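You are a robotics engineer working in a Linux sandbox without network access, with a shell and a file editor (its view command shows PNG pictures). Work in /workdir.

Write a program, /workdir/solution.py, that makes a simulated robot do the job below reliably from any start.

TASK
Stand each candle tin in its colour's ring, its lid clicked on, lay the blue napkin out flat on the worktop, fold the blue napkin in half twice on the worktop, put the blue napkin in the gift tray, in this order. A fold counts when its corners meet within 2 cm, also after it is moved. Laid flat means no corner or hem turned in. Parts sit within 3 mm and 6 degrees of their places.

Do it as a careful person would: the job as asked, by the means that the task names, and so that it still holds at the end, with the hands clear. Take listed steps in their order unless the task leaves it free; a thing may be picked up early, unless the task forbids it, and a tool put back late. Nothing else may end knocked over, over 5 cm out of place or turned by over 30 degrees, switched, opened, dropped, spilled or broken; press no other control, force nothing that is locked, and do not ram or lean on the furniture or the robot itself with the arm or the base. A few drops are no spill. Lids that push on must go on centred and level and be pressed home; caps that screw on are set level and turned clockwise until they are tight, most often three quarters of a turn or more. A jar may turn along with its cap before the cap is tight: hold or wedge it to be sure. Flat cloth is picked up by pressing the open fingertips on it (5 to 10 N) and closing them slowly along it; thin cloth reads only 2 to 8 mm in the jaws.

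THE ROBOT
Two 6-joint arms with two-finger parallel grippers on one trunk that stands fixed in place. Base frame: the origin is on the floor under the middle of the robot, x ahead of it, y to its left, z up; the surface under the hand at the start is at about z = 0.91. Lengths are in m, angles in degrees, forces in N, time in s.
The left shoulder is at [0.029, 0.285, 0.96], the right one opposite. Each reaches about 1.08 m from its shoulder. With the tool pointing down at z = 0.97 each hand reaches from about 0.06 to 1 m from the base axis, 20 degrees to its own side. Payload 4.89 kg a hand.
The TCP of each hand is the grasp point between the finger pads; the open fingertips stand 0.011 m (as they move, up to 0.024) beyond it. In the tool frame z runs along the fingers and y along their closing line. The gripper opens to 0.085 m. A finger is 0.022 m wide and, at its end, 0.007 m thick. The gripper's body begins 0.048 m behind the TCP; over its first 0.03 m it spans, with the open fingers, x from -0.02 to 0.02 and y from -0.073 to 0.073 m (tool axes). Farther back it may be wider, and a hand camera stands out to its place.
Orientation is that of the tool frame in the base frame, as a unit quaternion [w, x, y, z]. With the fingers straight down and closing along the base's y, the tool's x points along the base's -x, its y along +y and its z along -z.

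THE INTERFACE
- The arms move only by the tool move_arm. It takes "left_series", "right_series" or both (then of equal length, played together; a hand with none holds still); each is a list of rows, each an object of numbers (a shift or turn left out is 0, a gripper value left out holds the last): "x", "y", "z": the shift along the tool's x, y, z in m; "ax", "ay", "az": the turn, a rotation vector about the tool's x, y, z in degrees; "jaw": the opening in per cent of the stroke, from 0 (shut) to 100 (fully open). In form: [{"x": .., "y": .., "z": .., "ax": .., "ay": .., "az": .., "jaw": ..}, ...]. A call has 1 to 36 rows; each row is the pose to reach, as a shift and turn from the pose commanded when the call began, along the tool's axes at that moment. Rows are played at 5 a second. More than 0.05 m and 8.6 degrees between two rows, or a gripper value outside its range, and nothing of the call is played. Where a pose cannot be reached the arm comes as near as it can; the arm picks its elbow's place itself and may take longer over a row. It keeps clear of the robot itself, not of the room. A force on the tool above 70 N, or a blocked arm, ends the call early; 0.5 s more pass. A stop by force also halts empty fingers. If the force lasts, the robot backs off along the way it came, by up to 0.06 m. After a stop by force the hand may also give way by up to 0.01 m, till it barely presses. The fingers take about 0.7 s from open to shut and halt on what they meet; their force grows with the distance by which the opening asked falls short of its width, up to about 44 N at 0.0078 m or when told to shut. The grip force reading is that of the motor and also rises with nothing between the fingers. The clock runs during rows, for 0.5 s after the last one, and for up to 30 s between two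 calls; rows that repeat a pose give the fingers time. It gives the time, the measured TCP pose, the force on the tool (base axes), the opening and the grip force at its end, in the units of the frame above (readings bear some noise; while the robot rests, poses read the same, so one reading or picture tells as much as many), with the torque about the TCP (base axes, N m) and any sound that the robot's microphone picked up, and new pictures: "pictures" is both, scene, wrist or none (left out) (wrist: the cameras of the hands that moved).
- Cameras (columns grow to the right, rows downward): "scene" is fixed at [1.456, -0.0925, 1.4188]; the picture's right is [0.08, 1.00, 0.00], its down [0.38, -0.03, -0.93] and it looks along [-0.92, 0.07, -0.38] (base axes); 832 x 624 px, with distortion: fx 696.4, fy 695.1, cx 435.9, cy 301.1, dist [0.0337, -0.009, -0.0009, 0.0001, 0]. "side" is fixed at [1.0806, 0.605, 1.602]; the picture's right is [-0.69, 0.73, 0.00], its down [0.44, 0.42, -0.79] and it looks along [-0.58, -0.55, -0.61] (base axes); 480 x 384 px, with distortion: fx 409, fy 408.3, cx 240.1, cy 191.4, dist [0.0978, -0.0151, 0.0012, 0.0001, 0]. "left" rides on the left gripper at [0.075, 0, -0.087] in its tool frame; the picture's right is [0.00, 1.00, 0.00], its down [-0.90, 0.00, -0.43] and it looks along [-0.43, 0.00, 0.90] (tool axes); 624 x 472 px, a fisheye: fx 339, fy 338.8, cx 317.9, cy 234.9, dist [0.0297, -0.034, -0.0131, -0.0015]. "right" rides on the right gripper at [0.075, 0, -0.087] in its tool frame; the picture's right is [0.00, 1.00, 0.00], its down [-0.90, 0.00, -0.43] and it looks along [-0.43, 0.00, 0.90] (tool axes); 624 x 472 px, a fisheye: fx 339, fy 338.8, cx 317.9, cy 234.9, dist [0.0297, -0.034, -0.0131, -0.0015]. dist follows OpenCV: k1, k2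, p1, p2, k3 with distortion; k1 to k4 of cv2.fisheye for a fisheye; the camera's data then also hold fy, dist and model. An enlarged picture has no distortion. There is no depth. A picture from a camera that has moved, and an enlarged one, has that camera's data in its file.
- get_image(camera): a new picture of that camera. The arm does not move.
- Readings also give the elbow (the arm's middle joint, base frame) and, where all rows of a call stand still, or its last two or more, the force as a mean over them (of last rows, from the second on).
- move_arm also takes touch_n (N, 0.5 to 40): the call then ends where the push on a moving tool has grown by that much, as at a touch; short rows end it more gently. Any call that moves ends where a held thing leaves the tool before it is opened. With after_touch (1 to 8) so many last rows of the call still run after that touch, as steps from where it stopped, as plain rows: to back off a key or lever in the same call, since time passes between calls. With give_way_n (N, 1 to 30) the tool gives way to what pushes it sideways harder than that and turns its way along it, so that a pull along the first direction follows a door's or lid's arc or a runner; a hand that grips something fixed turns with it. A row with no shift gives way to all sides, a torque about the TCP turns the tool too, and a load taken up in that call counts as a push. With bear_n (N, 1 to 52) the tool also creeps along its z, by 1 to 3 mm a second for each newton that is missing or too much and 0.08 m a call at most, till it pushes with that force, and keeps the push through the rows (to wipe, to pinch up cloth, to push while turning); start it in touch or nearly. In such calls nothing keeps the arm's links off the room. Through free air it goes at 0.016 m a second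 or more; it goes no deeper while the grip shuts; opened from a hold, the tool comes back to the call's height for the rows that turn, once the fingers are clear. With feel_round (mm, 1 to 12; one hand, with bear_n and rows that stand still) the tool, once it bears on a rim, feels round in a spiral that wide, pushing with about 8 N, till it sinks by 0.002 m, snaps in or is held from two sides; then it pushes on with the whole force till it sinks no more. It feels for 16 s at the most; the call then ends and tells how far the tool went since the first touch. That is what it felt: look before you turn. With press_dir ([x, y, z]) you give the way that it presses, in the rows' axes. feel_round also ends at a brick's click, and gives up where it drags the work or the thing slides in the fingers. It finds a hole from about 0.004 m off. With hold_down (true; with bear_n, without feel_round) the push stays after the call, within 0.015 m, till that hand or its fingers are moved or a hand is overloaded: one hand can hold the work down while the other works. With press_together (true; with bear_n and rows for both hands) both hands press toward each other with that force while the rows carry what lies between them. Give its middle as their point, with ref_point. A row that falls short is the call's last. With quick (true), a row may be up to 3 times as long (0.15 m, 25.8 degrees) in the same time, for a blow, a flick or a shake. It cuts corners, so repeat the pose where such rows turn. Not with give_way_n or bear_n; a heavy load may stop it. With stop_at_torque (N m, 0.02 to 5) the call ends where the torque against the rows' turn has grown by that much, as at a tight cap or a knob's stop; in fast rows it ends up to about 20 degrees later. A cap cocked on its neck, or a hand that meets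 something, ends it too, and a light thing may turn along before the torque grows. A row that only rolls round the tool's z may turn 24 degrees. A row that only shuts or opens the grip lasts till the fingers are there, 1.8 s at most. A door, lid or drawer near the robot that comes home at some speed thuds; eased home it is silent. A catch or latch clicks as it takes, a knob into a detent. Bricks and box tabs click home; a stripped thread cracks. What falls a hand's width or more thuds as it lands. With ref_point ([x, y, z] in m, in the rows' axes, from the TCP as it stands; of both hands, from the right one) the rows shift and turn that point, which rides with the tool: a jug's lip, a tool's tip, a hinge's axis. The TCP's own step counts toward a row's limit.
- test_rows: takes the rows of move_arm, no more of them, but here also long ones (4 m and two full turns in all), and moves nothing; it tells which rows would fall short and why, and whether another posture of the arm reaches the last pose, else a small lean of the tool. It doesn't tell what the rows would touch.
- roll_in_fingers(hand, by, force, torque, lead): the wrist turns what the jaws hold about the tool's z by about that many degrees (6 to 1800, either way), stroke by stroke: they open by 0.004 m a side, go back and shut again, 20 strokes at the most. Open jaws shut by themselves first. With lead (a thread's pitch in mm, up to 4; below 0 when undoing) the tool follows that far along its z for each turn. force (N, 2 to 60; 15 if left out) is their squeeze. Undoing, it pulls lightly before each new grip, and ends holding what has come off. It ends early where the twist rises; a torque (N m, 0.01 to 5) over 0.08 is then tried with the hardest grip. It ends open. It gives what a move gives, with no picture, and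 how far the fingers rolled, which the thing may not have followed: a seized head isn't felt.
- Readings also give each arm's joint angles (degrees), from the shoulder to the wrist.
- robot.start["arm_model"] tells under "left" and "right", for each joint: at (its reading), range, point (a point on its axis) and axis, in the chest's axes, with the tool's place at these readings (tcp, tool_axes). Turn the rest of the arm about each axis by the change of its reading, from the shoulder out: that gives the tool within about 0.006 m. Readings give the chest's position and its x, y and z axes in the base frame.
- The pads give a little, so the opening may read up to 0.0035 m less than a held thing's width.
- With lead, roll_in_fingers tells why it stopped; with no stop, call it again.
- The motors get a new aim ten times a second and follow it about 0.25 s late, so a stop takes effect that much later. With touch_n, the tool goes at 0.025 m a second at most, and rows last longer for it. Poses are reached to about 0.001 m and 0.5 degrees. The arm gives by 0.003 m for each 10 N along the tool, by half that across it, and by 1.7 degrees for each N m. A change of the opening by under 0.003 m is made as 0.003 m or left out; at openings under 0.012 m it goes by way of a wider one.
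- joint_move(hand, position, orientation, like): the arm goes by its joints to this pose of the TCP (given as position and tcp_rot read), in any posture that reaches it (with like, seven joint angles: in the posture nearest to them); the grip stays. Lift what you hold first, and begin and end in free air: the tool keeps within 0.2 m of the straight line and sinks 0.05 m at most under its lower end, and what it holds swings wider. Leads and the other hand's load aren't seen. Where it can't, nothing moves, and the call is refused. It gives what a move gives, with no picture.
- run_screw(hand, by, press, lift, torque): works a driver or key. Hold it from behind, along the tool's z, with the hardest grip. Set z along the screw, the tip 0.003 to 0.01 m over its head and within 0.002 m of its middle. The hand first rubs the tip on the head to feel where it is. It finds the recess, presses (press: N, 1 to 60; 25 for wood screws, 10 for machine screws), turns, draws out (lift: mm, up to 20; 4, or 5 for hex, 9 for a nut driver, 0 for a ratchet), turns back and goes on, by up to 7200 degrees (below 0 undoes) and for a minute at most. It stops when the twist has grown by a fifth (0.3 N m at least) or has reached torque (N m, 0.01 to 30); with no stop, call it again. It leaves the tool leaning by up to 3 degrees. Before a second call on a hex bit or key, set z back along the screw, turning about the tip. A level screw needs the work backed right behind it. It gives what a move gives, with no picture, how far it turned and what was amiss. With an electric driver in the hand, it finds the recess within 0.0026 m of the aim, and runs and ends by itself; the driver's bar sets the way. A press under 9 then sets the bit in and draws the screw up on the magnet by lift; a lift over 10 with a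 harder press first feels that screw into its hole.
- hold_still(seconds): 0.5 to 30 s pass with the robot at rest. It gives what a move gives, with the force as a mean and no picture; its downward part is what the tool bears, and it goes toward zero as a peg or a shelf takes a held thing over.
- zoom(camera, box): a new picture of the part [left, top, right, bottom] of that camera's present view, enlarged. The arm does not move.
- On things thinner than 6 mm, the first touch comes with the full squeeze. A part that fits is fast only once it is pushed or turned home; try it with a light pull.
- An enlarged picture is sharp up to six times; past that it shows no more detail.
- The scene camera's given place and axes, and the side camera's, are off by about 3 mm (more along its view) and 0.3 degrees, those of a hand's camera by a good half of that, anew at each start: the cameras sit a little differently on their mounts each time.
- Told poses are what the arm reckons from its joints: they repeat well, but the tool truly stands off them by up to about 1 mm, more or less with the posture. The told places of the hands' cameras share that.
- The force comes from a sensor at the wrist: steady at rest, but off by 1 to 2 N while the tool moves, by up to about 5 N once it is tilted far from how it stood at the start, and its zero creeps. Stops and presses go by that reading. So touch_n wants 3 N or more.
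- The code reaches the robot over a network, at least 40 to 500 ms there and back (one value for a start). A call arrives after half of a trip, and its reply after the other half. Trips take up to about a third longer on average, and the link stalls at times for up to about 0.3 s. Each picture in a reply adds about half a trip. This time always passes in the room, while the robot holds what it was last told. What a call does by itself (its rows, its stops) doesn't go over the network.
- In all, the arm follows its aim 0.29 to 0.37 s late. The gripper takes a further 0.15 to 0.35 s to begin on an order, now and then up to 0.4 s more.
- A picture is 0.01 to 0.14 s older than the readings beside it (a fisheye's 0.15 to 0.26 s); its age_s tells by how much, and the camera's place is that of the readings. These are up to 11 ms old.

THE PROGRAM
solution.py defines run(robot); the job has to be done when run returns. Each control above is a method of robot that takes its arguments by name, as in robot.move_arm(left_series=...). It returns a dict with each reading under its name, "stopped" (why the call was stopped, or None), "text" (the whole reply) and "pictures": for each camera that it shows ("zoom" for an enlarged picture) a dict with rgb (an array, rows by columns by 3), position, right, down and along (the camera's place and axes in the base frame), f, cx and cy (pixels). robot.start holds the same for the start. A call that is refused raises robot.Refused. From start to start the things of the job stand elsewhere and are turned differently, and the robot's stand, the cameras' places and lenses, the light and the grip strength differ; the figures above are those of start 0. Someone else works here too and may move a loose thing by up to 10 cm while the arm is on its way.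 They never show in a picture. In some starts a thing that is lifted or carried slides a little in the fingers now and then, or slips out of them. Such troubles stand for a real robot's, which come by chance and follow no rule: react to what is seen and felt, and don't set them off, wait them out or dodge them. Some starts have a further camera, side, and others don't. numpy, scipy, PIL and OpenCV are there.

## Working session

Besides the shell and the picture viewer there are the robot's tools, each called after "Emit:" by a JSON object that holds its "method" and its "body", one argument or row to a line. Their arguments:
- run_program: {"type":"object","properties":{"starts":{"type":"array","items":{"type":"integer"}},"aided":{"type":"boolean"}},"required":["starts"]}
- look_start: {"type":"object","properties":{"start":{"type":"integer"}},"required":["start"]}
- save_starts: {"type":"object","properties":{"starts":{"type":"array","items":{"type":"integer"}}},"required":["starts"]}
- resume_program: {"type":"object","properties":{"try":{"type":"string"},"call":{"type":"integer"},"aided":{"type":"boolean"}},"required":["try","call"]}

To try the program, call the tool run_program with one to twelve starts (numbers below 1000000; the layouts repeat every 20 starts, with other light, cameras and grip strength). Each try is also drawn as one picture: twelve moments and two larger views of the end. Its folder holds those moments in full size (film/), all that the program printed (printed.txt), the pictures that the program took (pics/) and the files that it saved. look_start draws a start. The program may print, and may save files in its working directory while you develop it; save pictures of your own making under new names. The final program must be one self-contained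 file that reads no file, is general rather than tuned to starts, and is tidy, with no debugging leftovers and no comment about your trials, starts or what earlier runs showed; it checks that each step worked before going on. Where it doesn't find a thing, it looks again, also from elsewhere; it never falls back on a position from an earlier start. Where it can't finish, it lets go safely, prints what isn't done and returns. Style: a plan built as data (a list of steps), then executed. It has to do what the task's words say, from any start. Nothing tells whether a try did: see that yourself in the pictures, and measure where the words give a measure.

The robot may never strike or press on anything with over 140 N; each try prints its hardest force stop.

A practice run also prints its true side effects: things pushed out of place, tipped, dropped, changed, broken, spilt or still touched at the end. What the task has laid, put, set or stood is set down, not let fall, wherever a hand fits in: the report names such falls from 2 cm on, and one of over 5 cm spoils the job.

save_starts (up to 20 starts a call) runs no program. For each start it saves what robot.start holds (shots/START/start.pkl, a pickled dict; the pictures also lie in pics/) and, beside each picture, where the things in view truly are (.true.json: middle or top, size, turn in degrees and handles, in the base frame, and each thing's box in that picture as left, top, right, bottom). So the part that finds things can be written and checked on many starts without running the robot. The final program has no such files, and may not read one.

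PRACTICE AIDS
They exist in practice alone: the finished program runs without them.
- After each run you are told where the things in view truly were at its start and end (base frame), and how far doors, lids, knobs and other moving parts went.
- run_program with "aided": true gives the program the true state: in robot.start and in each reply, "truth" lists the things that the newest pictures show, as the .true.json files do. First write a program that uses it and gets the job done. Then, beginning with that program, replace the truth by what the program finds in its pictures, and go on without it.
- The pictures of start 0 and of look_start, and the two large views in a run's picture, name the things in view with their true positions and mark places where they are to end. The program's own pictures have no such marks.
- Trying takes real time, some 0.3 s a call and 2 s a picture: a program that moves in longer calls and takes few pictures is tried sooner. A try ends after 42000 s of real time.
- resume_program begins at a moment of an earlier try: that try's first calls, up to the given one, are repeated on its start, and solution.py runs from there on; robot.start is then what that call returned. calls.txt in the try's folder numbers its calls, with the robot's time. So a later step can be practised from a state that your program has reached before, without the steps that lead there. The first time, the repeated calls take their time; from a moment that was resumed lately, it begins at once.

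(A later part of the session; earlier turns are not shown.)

```bash
cd /workdir && cat src/g_napkin.py
```

```text
# ---------------------------------------------------------------- the napkin: looking and holding

OVERHANG = 0.015  # how far the napkin's end stands over the worktop's edge to be gripped
SCOOP = -60  # lean of a hand that grips it there
ABREAST = 0.05  # half the distance between two hands that hold one end of the folded napkin
CLOSE = 0.063  # half the least distance between two upright hands
EVEN, REACHING = (12, 12), (2, 25)  # how far the left and the right one then lean away from the other

# Length and breadth of the napkin's blue as seen from above, and how far an outline may be off them.
Form = namedtuple('Form', 'long short slack blunt bulge')
FLAT = Form(0.288, 0.285, 0.012, 0.0085, 0.018)
DOG_EARED = Form(0.288, 0.283, 0.014, 0.035, 0.03)
DOUBLED = Form(0.283, 0.142, 0.014, 0.013, 0.014)
QUARTERED = Form(0.147, 0.145, 0.015, 0.02, 0.014)


def lane(bench):
    """y of the middle of the strip of worktop on which the napkin is worked."""
    return bench.tray[1] - 0.475


def bed(bench):
    """The middle of the napkin's place in the tray."""
    return bench.tray + turned(NAPKIN_BED, bench.tray_turn)


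def look_at_napkin(bench, xy=None, height=0.42):
    """Finds the napkin and looks at it from straight above."""
    home = np.array([bench.edge + 0.16, lane(bench)])
    for guess in (home if xy is None else xy, home + [0, 0.22], home - [0, 0.25], home + [0.18, 0]):
        for _ in range(3):
            pic = bench.look_down('left' if guess[1] > -0.08 else 'right', guess, height)
            view = TopView(pic, guess, 0.3, TABLE + 0.002)
            mask = blue(view) * (view.xy[..., 0] > bench.edge - 0.06)
            points = outline(view, mask)
            if points is None:
                break
            cloth = Cloth(view, mask, points)
            LOGCLOTH(cloth)
            if apart(cloth.centre, guess) < 0.06:
                return cloth
            guess = cloth.centre
    raise Trouble('the napkin is not to be seen')


def lies_as(cloth, form):
    """Whether the outline is a clean rectangle of this form."""
    short, long = sorted((cloth.sides[:2] + cloth.sides[2:]) / 2)
    return (cloth.blunt.max() < form.blunt and cloth.bulge < form.bulge
            and np.abs(cloth.sides[:2] - cloth.sides[2:]).max() < 0.02
            and max(abs(long - form.long), abs(short - form.short)) < form.slack)


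def last_seen(bench):
    """The napkin as the step before left it or, after a trouble, as it is now."""
    cloth, bench.cloth = bench.cloth or look_at_napkin(bench), None
    return cloth


def pair(middle, height, half, turn=0.0, lean=0.0, yaw=None, width=0.0, splay=(0, 0)):
    """Both hands, half from the middle on either side, leaning about the line between them.
    Their cameras are on the outside, unless a yaw is given for both."""
    return {hand: within_reach(hand, by_tips(at(middle + turned([0, side * half], turn), TABLE + height),
                                             width, turn + (yaw or -90 * side), turned([0, lean], turn), outward))
            for (hand, side), outward in zip(SIDE.items(), splay)}


def pair_of(left, right):
    """Middle, half distance and turn of two spots."""
    return (left + right) / 2, apart(left, right) / 2, heading(turned(left - right, -90))


def go_through(arms, stations, **options):
    return arms.go({hand: [station[hand] for station in stations] for hand in stations[0]}, **options)


def part(arms, xy, splay):
    """Takes the two hands up over xy and away from each other."""
    go_through(arms, [pair(xy, 0.16, ABREAST, lean=-30, splay=splay), pair([xy[0], min(xy[1], 0.1)], 0.18, 0.2, lean=-20)])


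def come_down(bench, spots, width):
    """Brings the fingertips of the hands just over their spots on the worktop, given as (xy, yaw)."""
    arms = bench.arms
    close = len(spots) == 2 and apart(*(xy for xy, _ in spots.values())) < 2 * CLOSE
    goals = {hand: within_reach(hand, by_tips(at(xy, TABLE + 0.004 + 0.002 * close), width, yaw, splay=EVEN[0] * close))
             for hand, (xy, yaw) in spots.items()}
    above = {hand: within_reach(hand, shifted(goal, z=0.06)) for hand, goal in goals.items()}
    if len(goals) == 1:
        bench.travel(*next(iter(above.items())), width=width)
    else:
        arms.go({hand: [within_reach(hand, shifted(p, y=0.08 * SIDE[hand] * close, z=SAFE + 0.03 - p[2])), p]
                 for hand, p in above.items()}, width=width)
    arms.move({hand: shifted(goal, z=0.015) for hand, goal in goals.items()}, step=0.02)
    arms.move(goals, step=0.008)


def holds_cloth(arms, hand, least=0.0006, most=0.0135):
    return least < arms.width(hand) < most


def check_held(arms, hands=HANDS):
    LOG('held', [(arms.width(h), arms.state[h + '_finger_force'], np.round(arms.force(h), 1).tolist()) for h in hands])
    if not all(holds_cloth(arms, hand) for hand in hands):
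        raise Trouble('the cloth slipped out of the fingers')


def pinch(bench, spots, width):
    """Presses the open fingertips on the cloth and closes them along it."""
    arms = bench.arms
    come_down(bench, spots, width)
    widths = [width, width, *np.linspace(width, 0, 6), 0, 0]
    arms.play({hand: [(arms.aim[hand], w) for w in widths] for hand in spots}, bear_n=7)
    arms.move({hand: shifted(arms.measured(hand), z=0.002) for hand in spots}, width=0.0, rest=2)
    LOG('held', [(arms.width(h), arms.state[h + '_finger_force'], np.round(arms.force(h), 1).tolist()) for h in spots])
    if not all(holds_cloth(arms, hand, least=0.00135) for hand in spots):
        raise Trouble('the fingers did not take the cloth')


def pull_taut(arms, place, half):
    """Draws the hands apart till the cloth between them is taut; place gives their poses for a half distance."""
    arms.move(place(half), step=0.004, touch_n=3)
    check_held(arms)
    tips = [arms.measured(h)[:3] + attitude(arms.measured(h)).apply([0, 0, fingertips(0)]) for h in HANDS]
    return apart(*tips) / 2 - 0.0015


def lift_off(arms, hands):
    """Lifts the fingertips off the cloth, and the hands away from each other."""
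    arms.go({hand: [within_reach(hand, shifted(arms.aim[hand], z=0.04)),
                    within_reach(hand, shifted(raised(arms.aim[hand], SAFE), y=0.06 * SIDE[hand]))] for hand in hands})


def slide(bench, cloth, shifts):
    """Draws the left and the right side of the napkin along x, with fingertips pressed on its leading end."""
    arms, ahead = bench.arms, np.mean(shifts) > 0
    spots = {}
    for hand, k, shift in zip(HANDS, (3, 2) if ahead else (0, 1), shifts):
        xy = cloth.nearest(cloth.corners[k]) + turned([-0.03 if ahead else 0.03, -0.02 * SIDE[hand]], cloth.turn)
        spots[hand] = (np.array([max(xy[0], bench.edge + 0.014 - min(shift, 0)), xy[1]]), -90 * SIDE[hand])
    if spots['left'][0][1] - spots['right'][0][1] < 0.09:
        spots = {'left': (cloth.heart, 0)}
    come_down(bench, spots, 0.026)
    ends = {hand: shifted(arms.aim[hand], shift, 0.001 * SIDE[hand]) for hand, shift in zip(spots, shifts)}
    arms.play({hand: [(arms.aim[hand], None)] * 2 for hand in spots}, bear_n=7)
    arms.move({hand: within_reach(hand, raised(end, arms.aim[hand][2])) for hand, end in ends.items()},
              step=0.01, rest=1, bear_n=7)
    lift_off(arms, spots)
    return look_at_napkin(bench, cloth.centre + [np.mean(shifts), 0])


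def open_corner(bench, cloth, k):
    """Holds the napkin down with one hand. The other sweeps a turned-up corner outward, just clear of
    the cloth under it, and presses it flat."""
    arms, corner, depth = bench.arms, cloth.corners[k], cloth.blunt[k]
    sweeper, holder = HANDS if k in (0, 3) else HANDS[::-1]
    out, run = unit(corner - cloth.centre), 0.024 + 2 * depth
    yaw = (heading(out) + 90) % 180 - 90 - 90 * SIDE[sweeper]
    come_down(bench, {sweeper: (corner - run * out, yaw), holder: (corner - 0.28 * out, -90 * SIDE[holder])}, 0.0)
    arms.bear(holder, 8, hold_down=True)
    arms.bear(sweeper, 4, rows=2)
    clear = shifted(arms.measured(sweeper), z=0.003)
    arms.move({sweeper: clear}, rest=1)
    LOG('clear', np.round(arms.measured(sweeper) - clear, 4)[2], arms.force(sweeper))
    arms.move({sweeper: within_reach(sweeper, shifted(clear, *(run - depth / 2) * out))}, step=0.006, touch_n=5)
    LOG('swept', k, arms.force(sweeper), arms.force(holder))
    arms.bear(sweeper, 10, rows=12)
    lift_off(arms, HANDS)
    return look_at_napkin(bench, cloth.centre)


def lay_down(bench, hands):
    """Trails the cloth that these hands hold down onto the middle of the worktop."""
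    arms = bench.arms
    height = max(np.mean([arms.aim[hand][2] for hand in hands]) - TABLE, 0.1)
    for other in set(HANDS) - set(hands):
        arms.move({other: [raised(arms.aim[other], TABLE + height), pose((0.5, lane(bench) + 0.45 * SIDE[other], 1.2))]})
    x, y = np.mean([arms.aim[hand][:2] for hand in hands], axis=0)
    end = bench.edge + 0.08
    for place in ((x, y, height), (end + 0.7 * height, lane(bench), height), (end, lane(bench), 0.04)):
        shift = np.add(place, [0, 0, TABLE]) - np.mean([arms.aim[hand][:3] for hand in hands], axis=0)
        arms.move({hand: within_reach(hand, shifted(arms.aim[hand], *shift)) for hand in hands}, step=0.03)
    bench.hem_faces = (1, 0)


# ---------------------------------------------------------------- the napkin: laying it flat

def fetch_back(bench, cloth):
    """Picks the napkin up by its middle and lays it down anew on the free part of the worktop."""
    arms, bench.misses = bench.arms, 0
    pinch(bench, {'left': (cloth.heart, -90)}, 0.04)
    arms.go({'left': within_reach('left', raised(arms.aim['left'], TABLE + 0.3))}, step=0.03)
    lay_down(bench, ['left'])
    arms.grip(['left'], 0.03)


def all_on_top(bench, cloth):
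    """Draws the napkin in till none of it hangs over the worktop's edge."""
    for _ in range(3):
        if cloth.points[:, 0].min() > bench.edge + 0.003:
            break
        spread = cloth.area > 0.7 * NAPKIN ** 2
        shifts = bench.edge + NAPKIN + 0.024 - cloth.corners[[3, 2], 0]
        cloth = slide(bench, cloth, np.maximum(shifts, 0.01) if spread else (0.07, 0.07))
    return cloth


def shake_out(bench, cloth):
    """Lifts the napkin by the ends of a hem, draws it taut and trails it over the worktop.
    If it is sure to trail at full length, the hem is let go just beyond the edge, where it drops open.
    Gives the napkin as it then lies, and whether it was held by its very corners."""
    arms, y = bench.arms, lane(bench)
    corners = sorted(find_hem(cloth.view, cloth.mask, bench.hem_faces), key=lambda corner: -corner.xy[1])
    depth = (0.011, 0.016, 0.021)[bench.misses % 3]
    spots = {hand: (c.xy + 0.011 * c.along + depth * c.inward, heading(turned(c.along, 90 * SIDE[hand])) - 90 * SIDE[hand])
             for hand, c in zip(HANDS, corners)}
    LOG('hem', spots)
    bench.misses += 1
    pinch(bench, spots, 0.032)
    bench.misses = 0
    middle, half, turn = pair_of(*(xy for xy, _ in spots.values()))
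    arms.go({hand: within_reach(hand, shifted(arms.aim[hand], z=0.06)) for hand in HANDS}, step=0.03)
    high, splay = np.array([bench.edge + 0.2, y]), EVEN if half < CLOSE else (0, 0)
    go_through(arms, [pair(middle + (high - middle) * t, 0.08 + 0.215 * t, half, turn * (1 - t), -20 * t, splay=splay)
                      for t in (0.3, 0.65, 1)], step=0.04)
    FAIL('drop', bench)
    check_held(arms)
    half = pull_taut(arms, lambda h: pair(high, 0.295, h, lean=-20, splay=splay), 0.145)
    LOG('half', half)
    bench.hem_faces = (1, 0)
    hangs_open = 0.1 < half < 0.139 and (cloth.area > 0.7 * NAPKIN ** 2 or not bench.creased)
    end = bench.edge + (0 if hangs_open else 0.06)
    way = ((0.32, 0.29, -35), (0.32, 0.285, -35), (0.28, 0.225, -30), (0.12, 0.05, -5), (0.03, 0.01, 0), (-0.008, 0.006, 0))
    go_through(arms, [pair([min(end + x, bench.edge + 0.32), y], z, half, lean=lean, splay=splay)
                      for x, z, lean in way], step=0.03)
    check_held(arms)
    arms.go(pair([end - 0.02, y], 0.006, half, splay=splay), width=0.03, rest=2)
    go_through(arms, [pair([end - 0.02, y], 0.12, half, splay=splay), pair([end, y], 0.13, max(half, 0.13))])
    return all_on_top(bench, look_at_napkin(bench, np.array([bench.edge + 0.13, y]))), half > 0.1255


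def lay_flat(bench):
    cloth = look_at_napkin(bench)
    if cloth.centre[1] > bed(bench)[1] - 0.12 or bench.misses > 3:
        fetch_back(bench, cloth)
        cloth = look_at_napkin(bench)
    cloth = all_on_top(bench, cloth)
    cloth, by_corners = shake_out(bench, cloth)
    if lies_as(cloth, FLAT) and not by_corners:  # a corner that was tucked under the fingers keeps a kink
        bench.hem_faces = (-1, 0)
        cloth, _ = shake_out(bench, cloth)
    for k in range(4):
        if lies_as(cloth, DOG_EARED) and cloth.blunt[k] > FLAT.blunt:
            cloth = all_on_top(bench, open_corner(bench, cloth, k))
    if not lies_as(cloth, FLAT) or cloth.points[:, 0].min() < bench.edge:
        if cloth.area > 0.8 * NAPKIN ** 2:
            tucked_under = lies_as(cloth, DOG_EARED) and cloth.blunt[2:].max() > FLAT.blunt
            bench.hem_faces = (1, 0) if tucked_under else (-1, 0)
        raise Trouble('it does not lie flat yet')
    bench.cloth = cloth


# ---------------------------------------------------------------- the napkin: folding it and putting it in

def near_end(bench, cloth, form):
    """The left and the right corner of the folded napkin's near end.
    An end that stands far over the edge droops, so the napkin is also measured from its far end."""
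    near, far = cloth.corners[:2], cloth.corners[[3, 2]]
    if form is DOUBLED:
        x = np.minimum(near[:, 0] - STRIPE * (not bench.white_far), far[:, 0] + STRIPE * bench.white_far - NAPKIN - 0.002)
    else:
        x = np.minimum(near[:, 0], far[:, 0] - NAPKIN / 2 + 0.002)
    return np.stack([x, near[:, 1]], -1)


def end_at_edge(bench, cloth, form):
    """Checks the napkin's folded form, and slides it till its near end stands the right way over the edge."""
    for _ in range(4):
        over = bench.edge - near_end(bench, cloth, form)[:, 0]
        LOG('near end', np.round(over, 4), bench.white_far)
        in_shape = lies_as(cloth, form)
        if in_shape and over.min() > 0.007 and over.max() < 0.025 and 0.011 < over.mean() < 0.022:
            return cloth
        drooping = (over.max() > 0.022 and abs(cloth.sides[2] - form.short) < form.slack
                    and cloth.area > 0.75 * form.long * form.short)
        if not (in_shape or drooping) or np.abs(over).max() > 0.12 or cloth.sides[1] < cloth.sides[0] - 0.03:
            break
        cloth = slide(bench, cloth, over - OVERHANG if in_shape else over - 0.012)
    raise Rumpled('it does not lie neatly folded at the edge')


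def fold_once(bench):
    """Lifts the napkin along its middle line and lays it down doubled, one end over the worktop's edge."""
    arms, cloth = bench.arms, last_seen(bench)
    if not lies_as(cloth, FLAT):
        raise Rumpled('it does not lie flat any more')
    left, right = cloth.middle_of(3), cloth.middle_of(1)
    across, inset = unit(left - right), 0.012
    white_left = cloth.whiteness(3) > cloth.whiteness(1)
    left, right = left + across * (STRIPE * white_left - inset), right - across * (STRIPE * (not white_left) - inset)
    bench.hem_faces, bench.white_far = (-1, 0), white_left
    pinch(bench, {'left': (left, heading(across)), 'right': (right, heading(across))}, 0.034)
    middle, half, turn = pair_of(left, right)

    def hanging(xy, half, turn):
        return pair(xy, 0.17, half, turn, yaw=90)

    arms.go(hanging(middle, half, turn), step=0.025)
    half = pull_taut(arms, lambda h: hanging(middle, h, turn), half + 0.008)
    LOG('half', half, white_left, cloth.whiteness(3), cloth.whiteness(1))
    crease = np.array([bench.edge - OVERHANG + NAPKIN / 2, min(lane(bench) + 0.11, 0.125)])

    def along(run, z, lean):
        return pair(crease + [0, run], z, half, -90, lean, yaw=90)

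    start = crease - [0, 0.22]
    go_through(arms, [hanging(middle + (start - middle) * t, half, turn - (90 + turn) * t)
                      for t in np.linspace(0, 1, 9)[1:]], rest=2)
    check_held(arms)
    TRUE(bench, 'f1hang')
    way = ((-0.22, 0.142, 0), (-0.15, 0.119, -10), (-0.1, 0.083, -20), (-0.05, 0.035, -35), (0, 0.012, -35))
    go_through(arms, [along(*stop) for stop in way], step=0.02)
    check_held(arms)
    TRUE(bench, 'f1held')
    bench.hem_faces, bench.creased = (0, -1), True
    arms.go(along(0, 0.016, -35), width=max(map(arms.width, HANDS)) + 0.012, rest=2)
    go_through(arms, [along(0.025, 0.03, -35), along(0.025, 0.09, -20)], step=0.015)
    arms.go({hand: pose((bench.edge + 0.1, 0.22 * SIDE[hand], SAFE + 0.07)) for hand in HANDS})
    bench.cloth = end_at_edge(bench, look_at_napkin(bench, crease - [0, 0.07]), DOUBLED)
    FAIL('f1', bench)


def grip_overhang(bench, y, layers, splay):
    """Takes all layers of the end that stands over the worktop's edge between the fingers of both hands."""
    arms = bench.arms

    def lower_tips(run, z, width):
        middle = np.array([run, z]) + turned([width / 2, 0], -SCOOP)
        return pair([bench.edge + middle[0], y], middle[1], ABREAST, lean=SCOOP, width=width, splay=splay)

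    above = [pair([bench.edge + 0.05, y], 0.16, half, lean=-20, width=0.06, splay=splay) for half in (0.17, ABREAST)]
    go_through(arms, above + [lower_tips(-0.045, 0.03, 0.06)], width=0.06)
    go_through(arms, [lower_tips(-0.042, -0.036, 0.06), lower_tips(-0.022, -0.036, 0.06)], step=0.02)
    arms.move(lower_tips(-0.008, -0.036, 0.06), step=0.005, touch_n=8)
    rise = [(z, w, w) for z, w in zip(np.linspace(-0.032, -0.008, 6), np.linspace(0.055, 0.03, 6))]
    rise += [(-0.008, 0.03, w) for w in (0.03, 0.02, 0.01, 0, 0, 0, 0)]
    arms.play({hand: [(lower_tips(-0.008, z, w)[hand], opening) for z, w, opening in rise] for hand in HANDS})
    LOG('held', [(arms.width(h), arms.state[h + '_finger_force'], np.round(arms.force(h), 1).tolist()) for h in HANDS])
    if not all(holds_cloth(arms, hand, 0.00056 * layers, 0.006) for hand in HANDS):
        arms.grip(HANDS, 0.03, rows=4)
        go_through(arms, [lower_tips(-0.05, -0.008, 0.03), lower_tips(-0.05, 0.04, 0.03)], step=0.01)
        part(arms, [bench.edge + 0.05, y], splay)
        raise Trouble('the fingers did not take its end cleanly')


def fold_again(bench):
    """Draws the doubled napkin over the edge by one end till the other end stands over it, and lays end on end."""
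    arms, cloth = bench.arms, last_seen(bench)
    if lies_as(cloth, QUARTERED):
        bench.cloth = cloth
        return
    cloth = end_at_edge(bench, cloth, DOUBLED)
    left, right = near_end(bench, cloth, DOUBLED)
    half, askew = apart(left, right) / 2, stripe_turn(cloth.view, cloth.mask)
    end = left - turned([0, half], askew)
    grip_overhang(bench, end[1], 2, EVEN)
    TRUE(bench, 'f2grip')
    bench.white_far = not bench.white_far
    bite = bench.edge - 0.003 - end[0]
    flap = NAPKIN / 2 - bite - 0.004
    y = min(lane(bench) + 0.08, 0.02)  # where both wrists have room in front of the trunk

    def along(run, z, lean, y=y):
        return pair([bench.edge - OVERHANG + run, y], z, ABREAST, lean=lean, splay=EVEN)

    def page(angle):
        return NAPKIN / 2 + 0.006 + flap * np.cos(np.radians(angle)), 0.012 + 0.8 * flap * np.sin(np.radians(angle))

    way = ((0.035, 0.05, -55), (0.06, 0.15, -35), (0.05, 0.25, -20), (0.03, 0.3, -15))
    go_through(arms, [along(*stop, end[1]) for stop in way] + [along(-0.04, 0.3, -15)], step=0.03, rest=3)
    check_held(arms)
    way = ((-0.04, 0.24, -10), (0.03, 0.2, -5), (0.12, 0.14, 0), (0.21, 0.06, 15), (NAPKIN - bite - 0.003, 0.018, 20))
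    go_through(arms, [along(*stop) for stop in way], step=0.02)
    check_held(arms)
    go_through(arms, [along(*page(angle), 20 - angle * 20 / 105) for angle in range(15, 106, 15)], step=0.02, rest=2)
    found = find_end(bench.eyes.picture('left'), np.array([bench.edge, y]))
    if not found:
        raise Rumpled('its other end is not to be seen')
    corner, turn = found
    TRUE(bench, 'f2up', 'right')
    base = corner - turned([STRIPE * (not bench.white_far), half + 0.0025], turn)
    LOG('base', np.round(base - [bench.edge, y], 4), round(turn, 1), round(askew, 1), np.round(base, 4), 'bite', round(bite, 4), 'edge', round(bench.edge, 4))

    def over_base(run, z, lean, width=0.0):
        return pair(base + turned([run, 0], turn), z, ABREAST, turn - askew, lean, width=width, splay=EVEN)

    way = ((0.085, 0.085, -22), (0.062, 0.058, -44), (0.044, 0.036, SCOOP), (0.03, 0.02, SCOOP), (bite, 0.012, SCOOP))
    go_through(arms, [over_base(*stop) for stop in way], step=0.02)  # low, so that the end is drawn there, not pushed
    check_held(arms)
    TRUE(bench, 'f2held')
    gap = max(map(arms.width, HANDS)) + 0.01
    arms.go(over_base(bite, 0.01 + gap / 2, SCOOP, gap), width=gap, rest=3)
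    TRUE(bench, 'f2open')
    go_through(arms, [over_base(-0.022, 0.008 + gap / 2, SCOOP, gap), over_base(-0.025, 0.05, -40, gap)], step=0.01)
    TRUE(bench, 'f2out')
    part(arms, [bench.edge + 0.05, y], EVEN)
    bench.cloth = end_at_edge(bench, look_at_napkin(bench, base + [NAPKIN / 4, 0], 0.3), QUARTERED)
    FAIL('f2', bench)


def lies_in_tray(bench, cloth):
    return apart(cloth.centre, bed(bench)) < 0.03 and lies_as(cloth, QUARTERED)


def put_in_tray(bench):
    """Grips all layers of the folded napkin, carries it to the tray and lays it in, creased side first."""
    arms, cloth = bench.arms, last_seen(bench)
    if lies_in_tray(bench, cloth):
        return
    bench.survey_tray()
    (x, y), _, askew = pair_of(*near_end(bench, end_at_edge(bench, cloth, QUARTERED), QUARTERED))
    grip_overhang(bench, y, 4, REACHING)

    def in_bed(run, z, lean, width=0.0):
        return pair(bed(bench) + turned([run + bench.edge - OVERHANG - x, 0], bench.tray_turn), TRAY_FLOOR - TABLE + z,
                    ABREAST, bench.tray_turn - askew, lean, width=width, splay=REACHING)

    lift = ((0.015, 0.05, -55), (0.05, 0.13, -50), (0.07, 0.19, -50))
    go_through(arms, [pair([bench.edge + run, y], z, ABREAST, lean=lean, splay=REACHING) for run, z, lean in lift]
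               + [in_bed(0.03, 0.185, -50), in_bed(0.061, 0.16, -50)], step=0.025, rest=3)
    check_held(arms)
    way = ((0.061, 0.13, -50), (0.034, 0.11, -50), (0.002, 0.085, -50), (-0.026, 0.055, -45), (-0.044, 0.028, -40),
           (-0.048, 0.016, -35), (-0.054, 0.016, -35))
    go_through(arms, [in_bed(*stop) for stop in way], step=0.012)
    check_held(arms)
    gap = max(map(arms.width, HANDS)) + 0.013
    arms.go(in_bed(-0.055, 0.02, -35, gap), width=gap, rest=3)
    go_through(arms, [in_bed(-0.073, 0.042, -35, gap), in_bed(-0.08, 0.1, -35, gap)], step=0.01)
    part(arms, bed(bench) - [0.06, 0], REACHING)
    FAIL('tray', bench)
    if not lies_in_tray(bench, look_at_napkin(bench, bed(bench), 0.3)):
        raise Rumpled('it does not lie folded in its place')
```

```bash
cd /workdir && cat src/a_head.py src/d_arms.py src/z_run.py
```

```text
"""Pack the gift tray: tins into their rings, lids on, napkin flattened, folded twice and put in."""
import itertools
from collections import namedtuple

import cv2
import numpy as np
from scipy import ndimage, optimize
from scipy.spatial.transform import Rotation

TABLE = 0.91
HANDS = ('left', 'right')
SIDE = {'left': 1, 'right': -1}

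# A round thing: its height, its outer radius, and its visible edges as (radius, depth under its top).
Shape = namedtuple('Shape', 'height radius edges')
TIN = Shape(0.034, 0.025, ((0.0241, 0.0), (0.0250, 0.0)))
LID = Shape(0.012, 0.028, ((0.0261, 0.0), (0.0275, 0.0013)))
RING = Shape(0.008, 0.030, ((0.0298, 0.0), (0.0272, 0.0), (0.0259, 0.008)))
COLOURS = {'teal': (-0.6, 0.0), 'orange': (0.2, -0.8), 'purple': (0.2, 0.6), 'pink': (0.2, 0.1)}  # as tints
NAPKIN = 0.29  # its side
STRIPE = 0.007  # width of its white stripes; one of them runs along an edge

# The gift tray, from the middle of its four rings.
SLOTS = np.array([[-0.048, -0.037], [-0.048, 0.037], [0.048, -0.037], [0.048, 0.037]])
NAPKIN_BED = np.array([0.0, -0.173])
TRAY_HALF = 0.103
TRAY_FLOOR = TABLE + 0.005
RING_TOP = TRAY_FLOOR + RING.height
TIN_TOP = TRAY_FLOOR + TIN.height
LID_TOP = TIN_TOP + 0.002


class Trouble(Exception):
    """A step did not work out."""


class Rumpled(Trouble):
    """The napkin is out of shape and has to be laid flat again."""


def unit(v):
    v = np.asarray(v, float)
    return v / np.linalg.norm(v)


def apart(a, b):
    """Distance on the worktop."""
    return float(np.hypot(a[0] - b[0], a[1] - b[1]))


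def at(xy, z):
    return np.array([xy[0], xy[1], z], float)


def heading(v):
    return float(np.degrees(np.arctan2(v[1], v[0])))


def turned(v, degrees):
    c, s = np.cos(np.radians(degrees)), np.sin(np.radians(degrees))
    return np.asarray(v, float) @ np.array([[c, s], [-s, c]])


# ---------------------------------------------------------------- arms and cameras

DOWN = Rotation.from_quat([0, 1, 0, 0])
STROKE = 0.085
STRAIGHT = 0.81  # the most that upper arm and forearm may span


def pose(xyz, yaw=0.0, lean=(0.0, 0.0)):
    """A tool pose: the TCP, the turn about the upright, and the lean about base x and y, in degrees."""
    return np.array([*xyz, yaw, *lean], float)


def attitude(p):
    return Rotation.from_rotvec([p[4], p[5], 0], degrees=True) * Rotation.from_euler('z', p[3], degrees=True) * DOWN


def posed(xyz, rotation, near):
    """The pose with this attitude, its turn about the upright taken next to near."""
    turn = rotation * DOWN.inv()
    yaw = np.degrees(2 * np.arctan2(*turn.as_quat()[2:]))
    lean = (turn * Rotation.from_euler('z', -yaw, degrees=True)).as_rotvec(degrees=True)
    return pose(xyz, (yaw - near + 180) % 360 - 180 + near, lean[:2])


def shifted(p, x=0.0, y=0.0, z=0.0):
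    return p + [x, y, z, 0, 0, 0]


def raised(p, z):
    return shifted(p, z=z - p[2])


def fingertips(width):
    """How far the fingertips stand beyond the TCP at this opening."""
    return 0.011 + 0.057 * (np.sqrt(1 - (width / 0.114 - 0.087) ** 2) - 0.755)


def shoulder(hand):
    return np.array([0.06, 0.42 * SIDE[hand]])


def span(hand, p):
    """Distance from the shoulder joint to the wrist joint at this pose."""
    along = attitude(p).apply([0, 0, 1.0])
    wrist = p[:3] - 0.242 * along - at(shoulder(hand), 0.96)
    swing = np.arctan2(wrist[1], wrist[0]) + SIDE[hand] * np.arcsin(0.134 / np.hypot(wrist[0], wrist[1]))
    ahead, across = np.array([[np.cos(swing), np.sin(swing), 0], [-np.sin(swing), np.cos(swing), 0]])
    wrist = wrist - 0.1 * unit(np.cross(along, across))
    return np.hypot(wrist @ ahead, wrist[2])


def reaches(hand, *poses, spare=0.0):
    return all(span(hand, p) < STRAIGHT - spare for p in poses)


def by_tips(tips, width, yaw, lean=(0.0, 0.0), splay=0.0):
    """The pose that has the point midway between the fingertips at tips.
    Splay tilts the hand toward its camera and leaves the pads in their planes."""
    p = posed(tips, attitude(pose(tips, yaw, lean)) * Rotation.from_euler('y', -splay, degrees=True), yaw)
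    return shifted(p, *-attitude(p).apply([0, 0, fingertips(width)]))


def within_reach(hand, p):
    """The pose, leaning away from the shoulder as far as it has to for the arm to get there."""
    outward = unit(p[:2] - shoulder(hand))
    leaning = (p + [0, 0, 0, 0, outward[1] * lean, -outward[0] * lean] for lean in range(0, 46, 3))
    return next((q for q in leaning if reaches(hand, q)), p)


class Arms:
    """Moves the arms through poses in the base frame and keeps track of the poses last commanded."""

    def __init__(self, robot):
        self.robot = robot
        self.state = dict(robot.start)
        self.clicks = 0  # how many have been heard
        self.aim = {hand: pose((0, 0, 0)) for hand in HANDS}
        self.aim = {hand: self.measured(hand) for hand in HANDS}

    def measured(self, hand):
        w, x, y, z = self.state[hand + '_tcp_rot']
        return posed(self.state[hand + '_position'], Rotation.from_quat([x, y, z, w]), self.aim[hand][3])

    def width(self, hand):
        return self.state[hand + '_width']

    def force(self, hand):
        return np.array(self.state[hand + '_contact_force'], float)

    def _play(self, paths, options):
        """One call of move_arm; paths gives each hand's (pose, opening) for every row."""
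        series = {}
        for hand, path in paths.items():
            back = attitude(self.aim[hand]).inv()
            series[hand + '_series'] = rows = []
            for p, width in path:
                values = [*back.apply(p[:3] - self.aim[hand][:3]), *(back * attitude(p)).as_rotvec(degrees=True)]
                rows.append(dict(zip(('x', 'y', 'z', 'ax', 'ay', 'az'), map(float, values))))
                if width is not None:
                    rows[-1]['jaw'] = float(np.clip(100 * width / STROKE, 0, 100))
        reply = self.robot.move_arm(**series, **options)
        self.state.update(reply)
        self.clicks += any('heard' in line and ('snap' in line or 'click' in line) for line in reply['text'].split('\n'))
        for hand, path in paths.items():
            now, meant = self.measured(hand), path[-1][0]
            if 'feel_round' not in options:
                turn, give = attitude(now), [0.00015, 0.00015, 0.00045 if 'bear_n' in options else 0.0003]
                now[:3] -= turn.apply(turn.inv().apply(self.force(hand)) * give)
            if reply['stopped'] or 'bear_n' in options or np.linalg.norm((now - meant)[:3]) > 0.004:
                self.aim[hand] = now
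            elif not np.allclose(meant, self.aim[hand]):
                self.aim[hand] = (now + meant) / 2
        return reply

    def short(self, goals):
        return any(np.linalg.norm((self.aim[hand] - goal)[:3]) > 0.01 for hand, goal in goals.items())

    def play(self, paths, **options):
        """Plays the rows in as few calls as may be, and gives the last reply."""
        count, first = max(map(len, paths.values())), 0
        paths = {hand: path + path[-1:] * (count - len(path)) for hand, path in paths.items()}
        while True:
            last = min(first + 36, count)
            while any(np.abs(p - self.aim[hand])[3:].sum() > 170 for hand in paths for p, _ in paths[hand][first:last]):
                last -= 1
            reply = self._play({hand: path[first:last] for hand, path in paths.items()}, options)
            if reply['stopped'] or last == count or self.short({h: path[last - 1][0] for h, path in paths.items()}):
                return reply
            first = last

    def move(self, goals, step=0.045, width=None, rest=0, **options):
        """Takes each hand of goals through its pose or list of poses, in step with the other."""
        goals = {hand: np.atleast_2d(way) for hand, way in goals.items()}
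        now = {hand: self.aim[hand] for hand in goals}
        paths = {hand: [] for hand in goals}
        for leg in range(max(map(len, goals.values()))):
            moves = {hand: way[min(leg, len(way) - 1)] - now[hand] for hand, way in goals.items()}
            rows = int(max(max(np.linalg.norm(m[:3]) / step, (abs(m[3]) + np.hypot(*m[4:])) / 8)
                           for m in moves.values())) + 1
            for hand, m in moves.items():
                paths[hand] += [(now[hand] + m * (row + 1) / rows, width) for row in range(rows)]
                now[hand] = now[hand] + m
        return self.play({hand: path + path[-1:] * rest for hand, path in paths.items()}, **options)

    def go(self, goals, **options):
        """A move that nothing should stop."""
        reply = self.move(goals, **options)
        if reply['stopped']:
            raise Trouble(reply['stopped'].split(';')[0])
        if self.short({hand: np.atleast_2d(way)[-1] for hand, way in goals.items()}):
            raise Trouble('the arm did not get there')
        return reply

    def grip(self, hands, width, rows=3):
        return self.play({hand: [(self.aim[hand], width)] * rows for hand in hands})

    def bear(self, hand, force, rows=4, **options):
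        return self.play({hand: [(self.aim[hand], None)] * rows}, bear_n=force, **options)


class Eyes:
    """The hand cameras. Their pictures are given with the camera's place as calibrated."""

    def __init__(self, robot, arms):
        self.robot, self.arms = robot, arms
        self.error = {hand: np.zeros(3) for hand in HANDS}
        self.mount, self.sight, self.lens = {}, {}, {}
        for hand in HANDS:
            pic, p = self._as_arrays(robot.start['pictures'][hand]), arms.measured(hand)
            back = attitude(p).inv()
            self.mount[hand] = back.apply(pic['position'] - p[:3])
            self.sight[hand] = back.apply(unit(pic['along'] - 0.28 * pic['down']))  # middle of the view above the fingers
            self.lens[hand] = dict(pic, **{axis: back.apply(pic[axis]) for axis in ('right', 'down', 'along')})

    @staticmethod
    def _as_arrays(pic):
        return dict(pic, **{key: np.array(pic[key], float) for key in ('position', 'right', 'down', 'along')})

    def _corrected(self, hand, pic):
        pic = self._as_arrays(pic)
        pic['position'] += attitude(self.arms.measured(hand)).apply(self.error[hand])
        return pic

    def picture(self, hand):
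        return self._corrected(hand, self.robot.get_image(camera=hand)['pictures'][hand])

    def close_up(self, hand, point, half=0.045):
        """An enlarged picture of what lies within half of the point."""
        p, lens = self.arms.measured(hand), self.lens[hand]
        local = attitude(p).inv().apply(point - p[:3])
        size = np.array(lens['rgb'].shape[1::-1])
        r = min(half * lens['f'] / np.linalg.norm(local - self.mount[hand]), size[1] / 2 - 1)
        middle = np.clip(project(dict(lens, position=self.mount[hand]), local), r, size - r)
        box = [int(v) for v in (*(middle - r), *(middle + r))]
        return self._corrected(hand, self.robot.zoom(camera=hand, box=box)['pictures']['zoom'])

    def over(self, hand, xy, z, yaw):
        """The pose at TCP height z that has the camera straight over xy."""
        return pose(at(xy - attitude(pose((0, 0, 0), yaw)).apply(self.mount[hand])[:2], z), yaw)

    def viewpoint(self, hand, xy, height):
        """A pose within reach from which the camera, this high over the worktop, has xy in the middle of its view."""
        outward = unit(xy - shoulder(hand))
        for lean in range(0, 50, 5):
            p = pose((0, 0, 0), 0, (outward[1] * lean, -outward[0] * lean))
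            ray = attitude(p).apply(self.sight[hand])
            p[:3] = at(xy, TABLE) + ray * height / ray[2] - attitude(p).apply(self.mount[hand])
            if reaches(hand, p, spare=0.01):
                break
        return p



# ---------------------------------------------------------------- the plan

Step = namedtuple('Step', 'outcome action arguments tries')
LAY_FLAT = Step('the napkin laid out flat', lay_flat, (), 15)
PLAN = [
    Step('the gift tray found', get_bearings, (), 3),
    Step('the right camera calibrated', calibrate_right, (), 3),
    *(Step(f'the {colour} tin stood in its ring', stand_tin, (colour,), 5) for colour in COLOURS),
    *(Step(f'the lid clicked onto the {colour} tin', close_tin, (colour,), 5) for colour in COLOURS),
    LAY_FLAT,
    Step('the napkin folded once', fold_once, (), 9),
    Step('the napkin folded twice', fold_again, (), 7),
    Step('the napkin put in the tray', put_in_tray, (), 7),
]


def recover(bench):
    """Puts down whatever is held, lifts the hands clear and forgets where the loose things were."""
    arms = bench.arms
    for hand in HANDS:
        if (holds(arms, hand, TIN) or holds(arms, hand, LID)) and arms.state[hand + '_finger_force'] > 10:
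            if np.hypot(*arms.aim[hand][4:]) > 45:  # the arm has no room under a hand that lies so flat
                high = raised(arms.aim[hand], SAFE + 0.05)
                arms.move({hand: [high, pose(high[:3], high[3])]})
            arms.move({hand: raised(arms.aim[hand], TABLE + 0.02)}, step=0.005, touch_n=4)
    holding = [hand for hand in HANDS if holds_cloth(arms, hand)]
    if any(arms.aim[hand][2] > TABLE + 0.05 for hand in holding):
        lay_down(bench, holding)
    for hand in HANDS:
        arms.grip([hand], min(arms.width(hand) + 0.02, STROKE))
    for hand in HANDS:
        if arms.aim[hand][2] < SAFE - 0.025:
            arms.move({hand: within_reach(hand, raised(arms.aim[hand], SAFE))})
    bench.discs, bench.cloth = [], None


def run(robot):
    bench, number, tried = Bench(robot), 0, [0] * len(PLAN)
    while number < len(PLAN) and tried[number] < PLAN[number].tries:
        step = PLAN[number]
        tried[number] += 1
        try:
            step.action(bench, *step.arguments)
            print('done:', step.outcome)
            number += 1
        except (Trouble, robot.Refused) as trouble:
            print(f'trouble with "{step.outcome}": {trouble}')
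            recover(bench)
            if isinstance(trouble, Rumpled):
                number = PLAN.index(LAY_FLAT)
    for step in PLAN[number:]:
        print('NOT DONE:', step.outcome)
```

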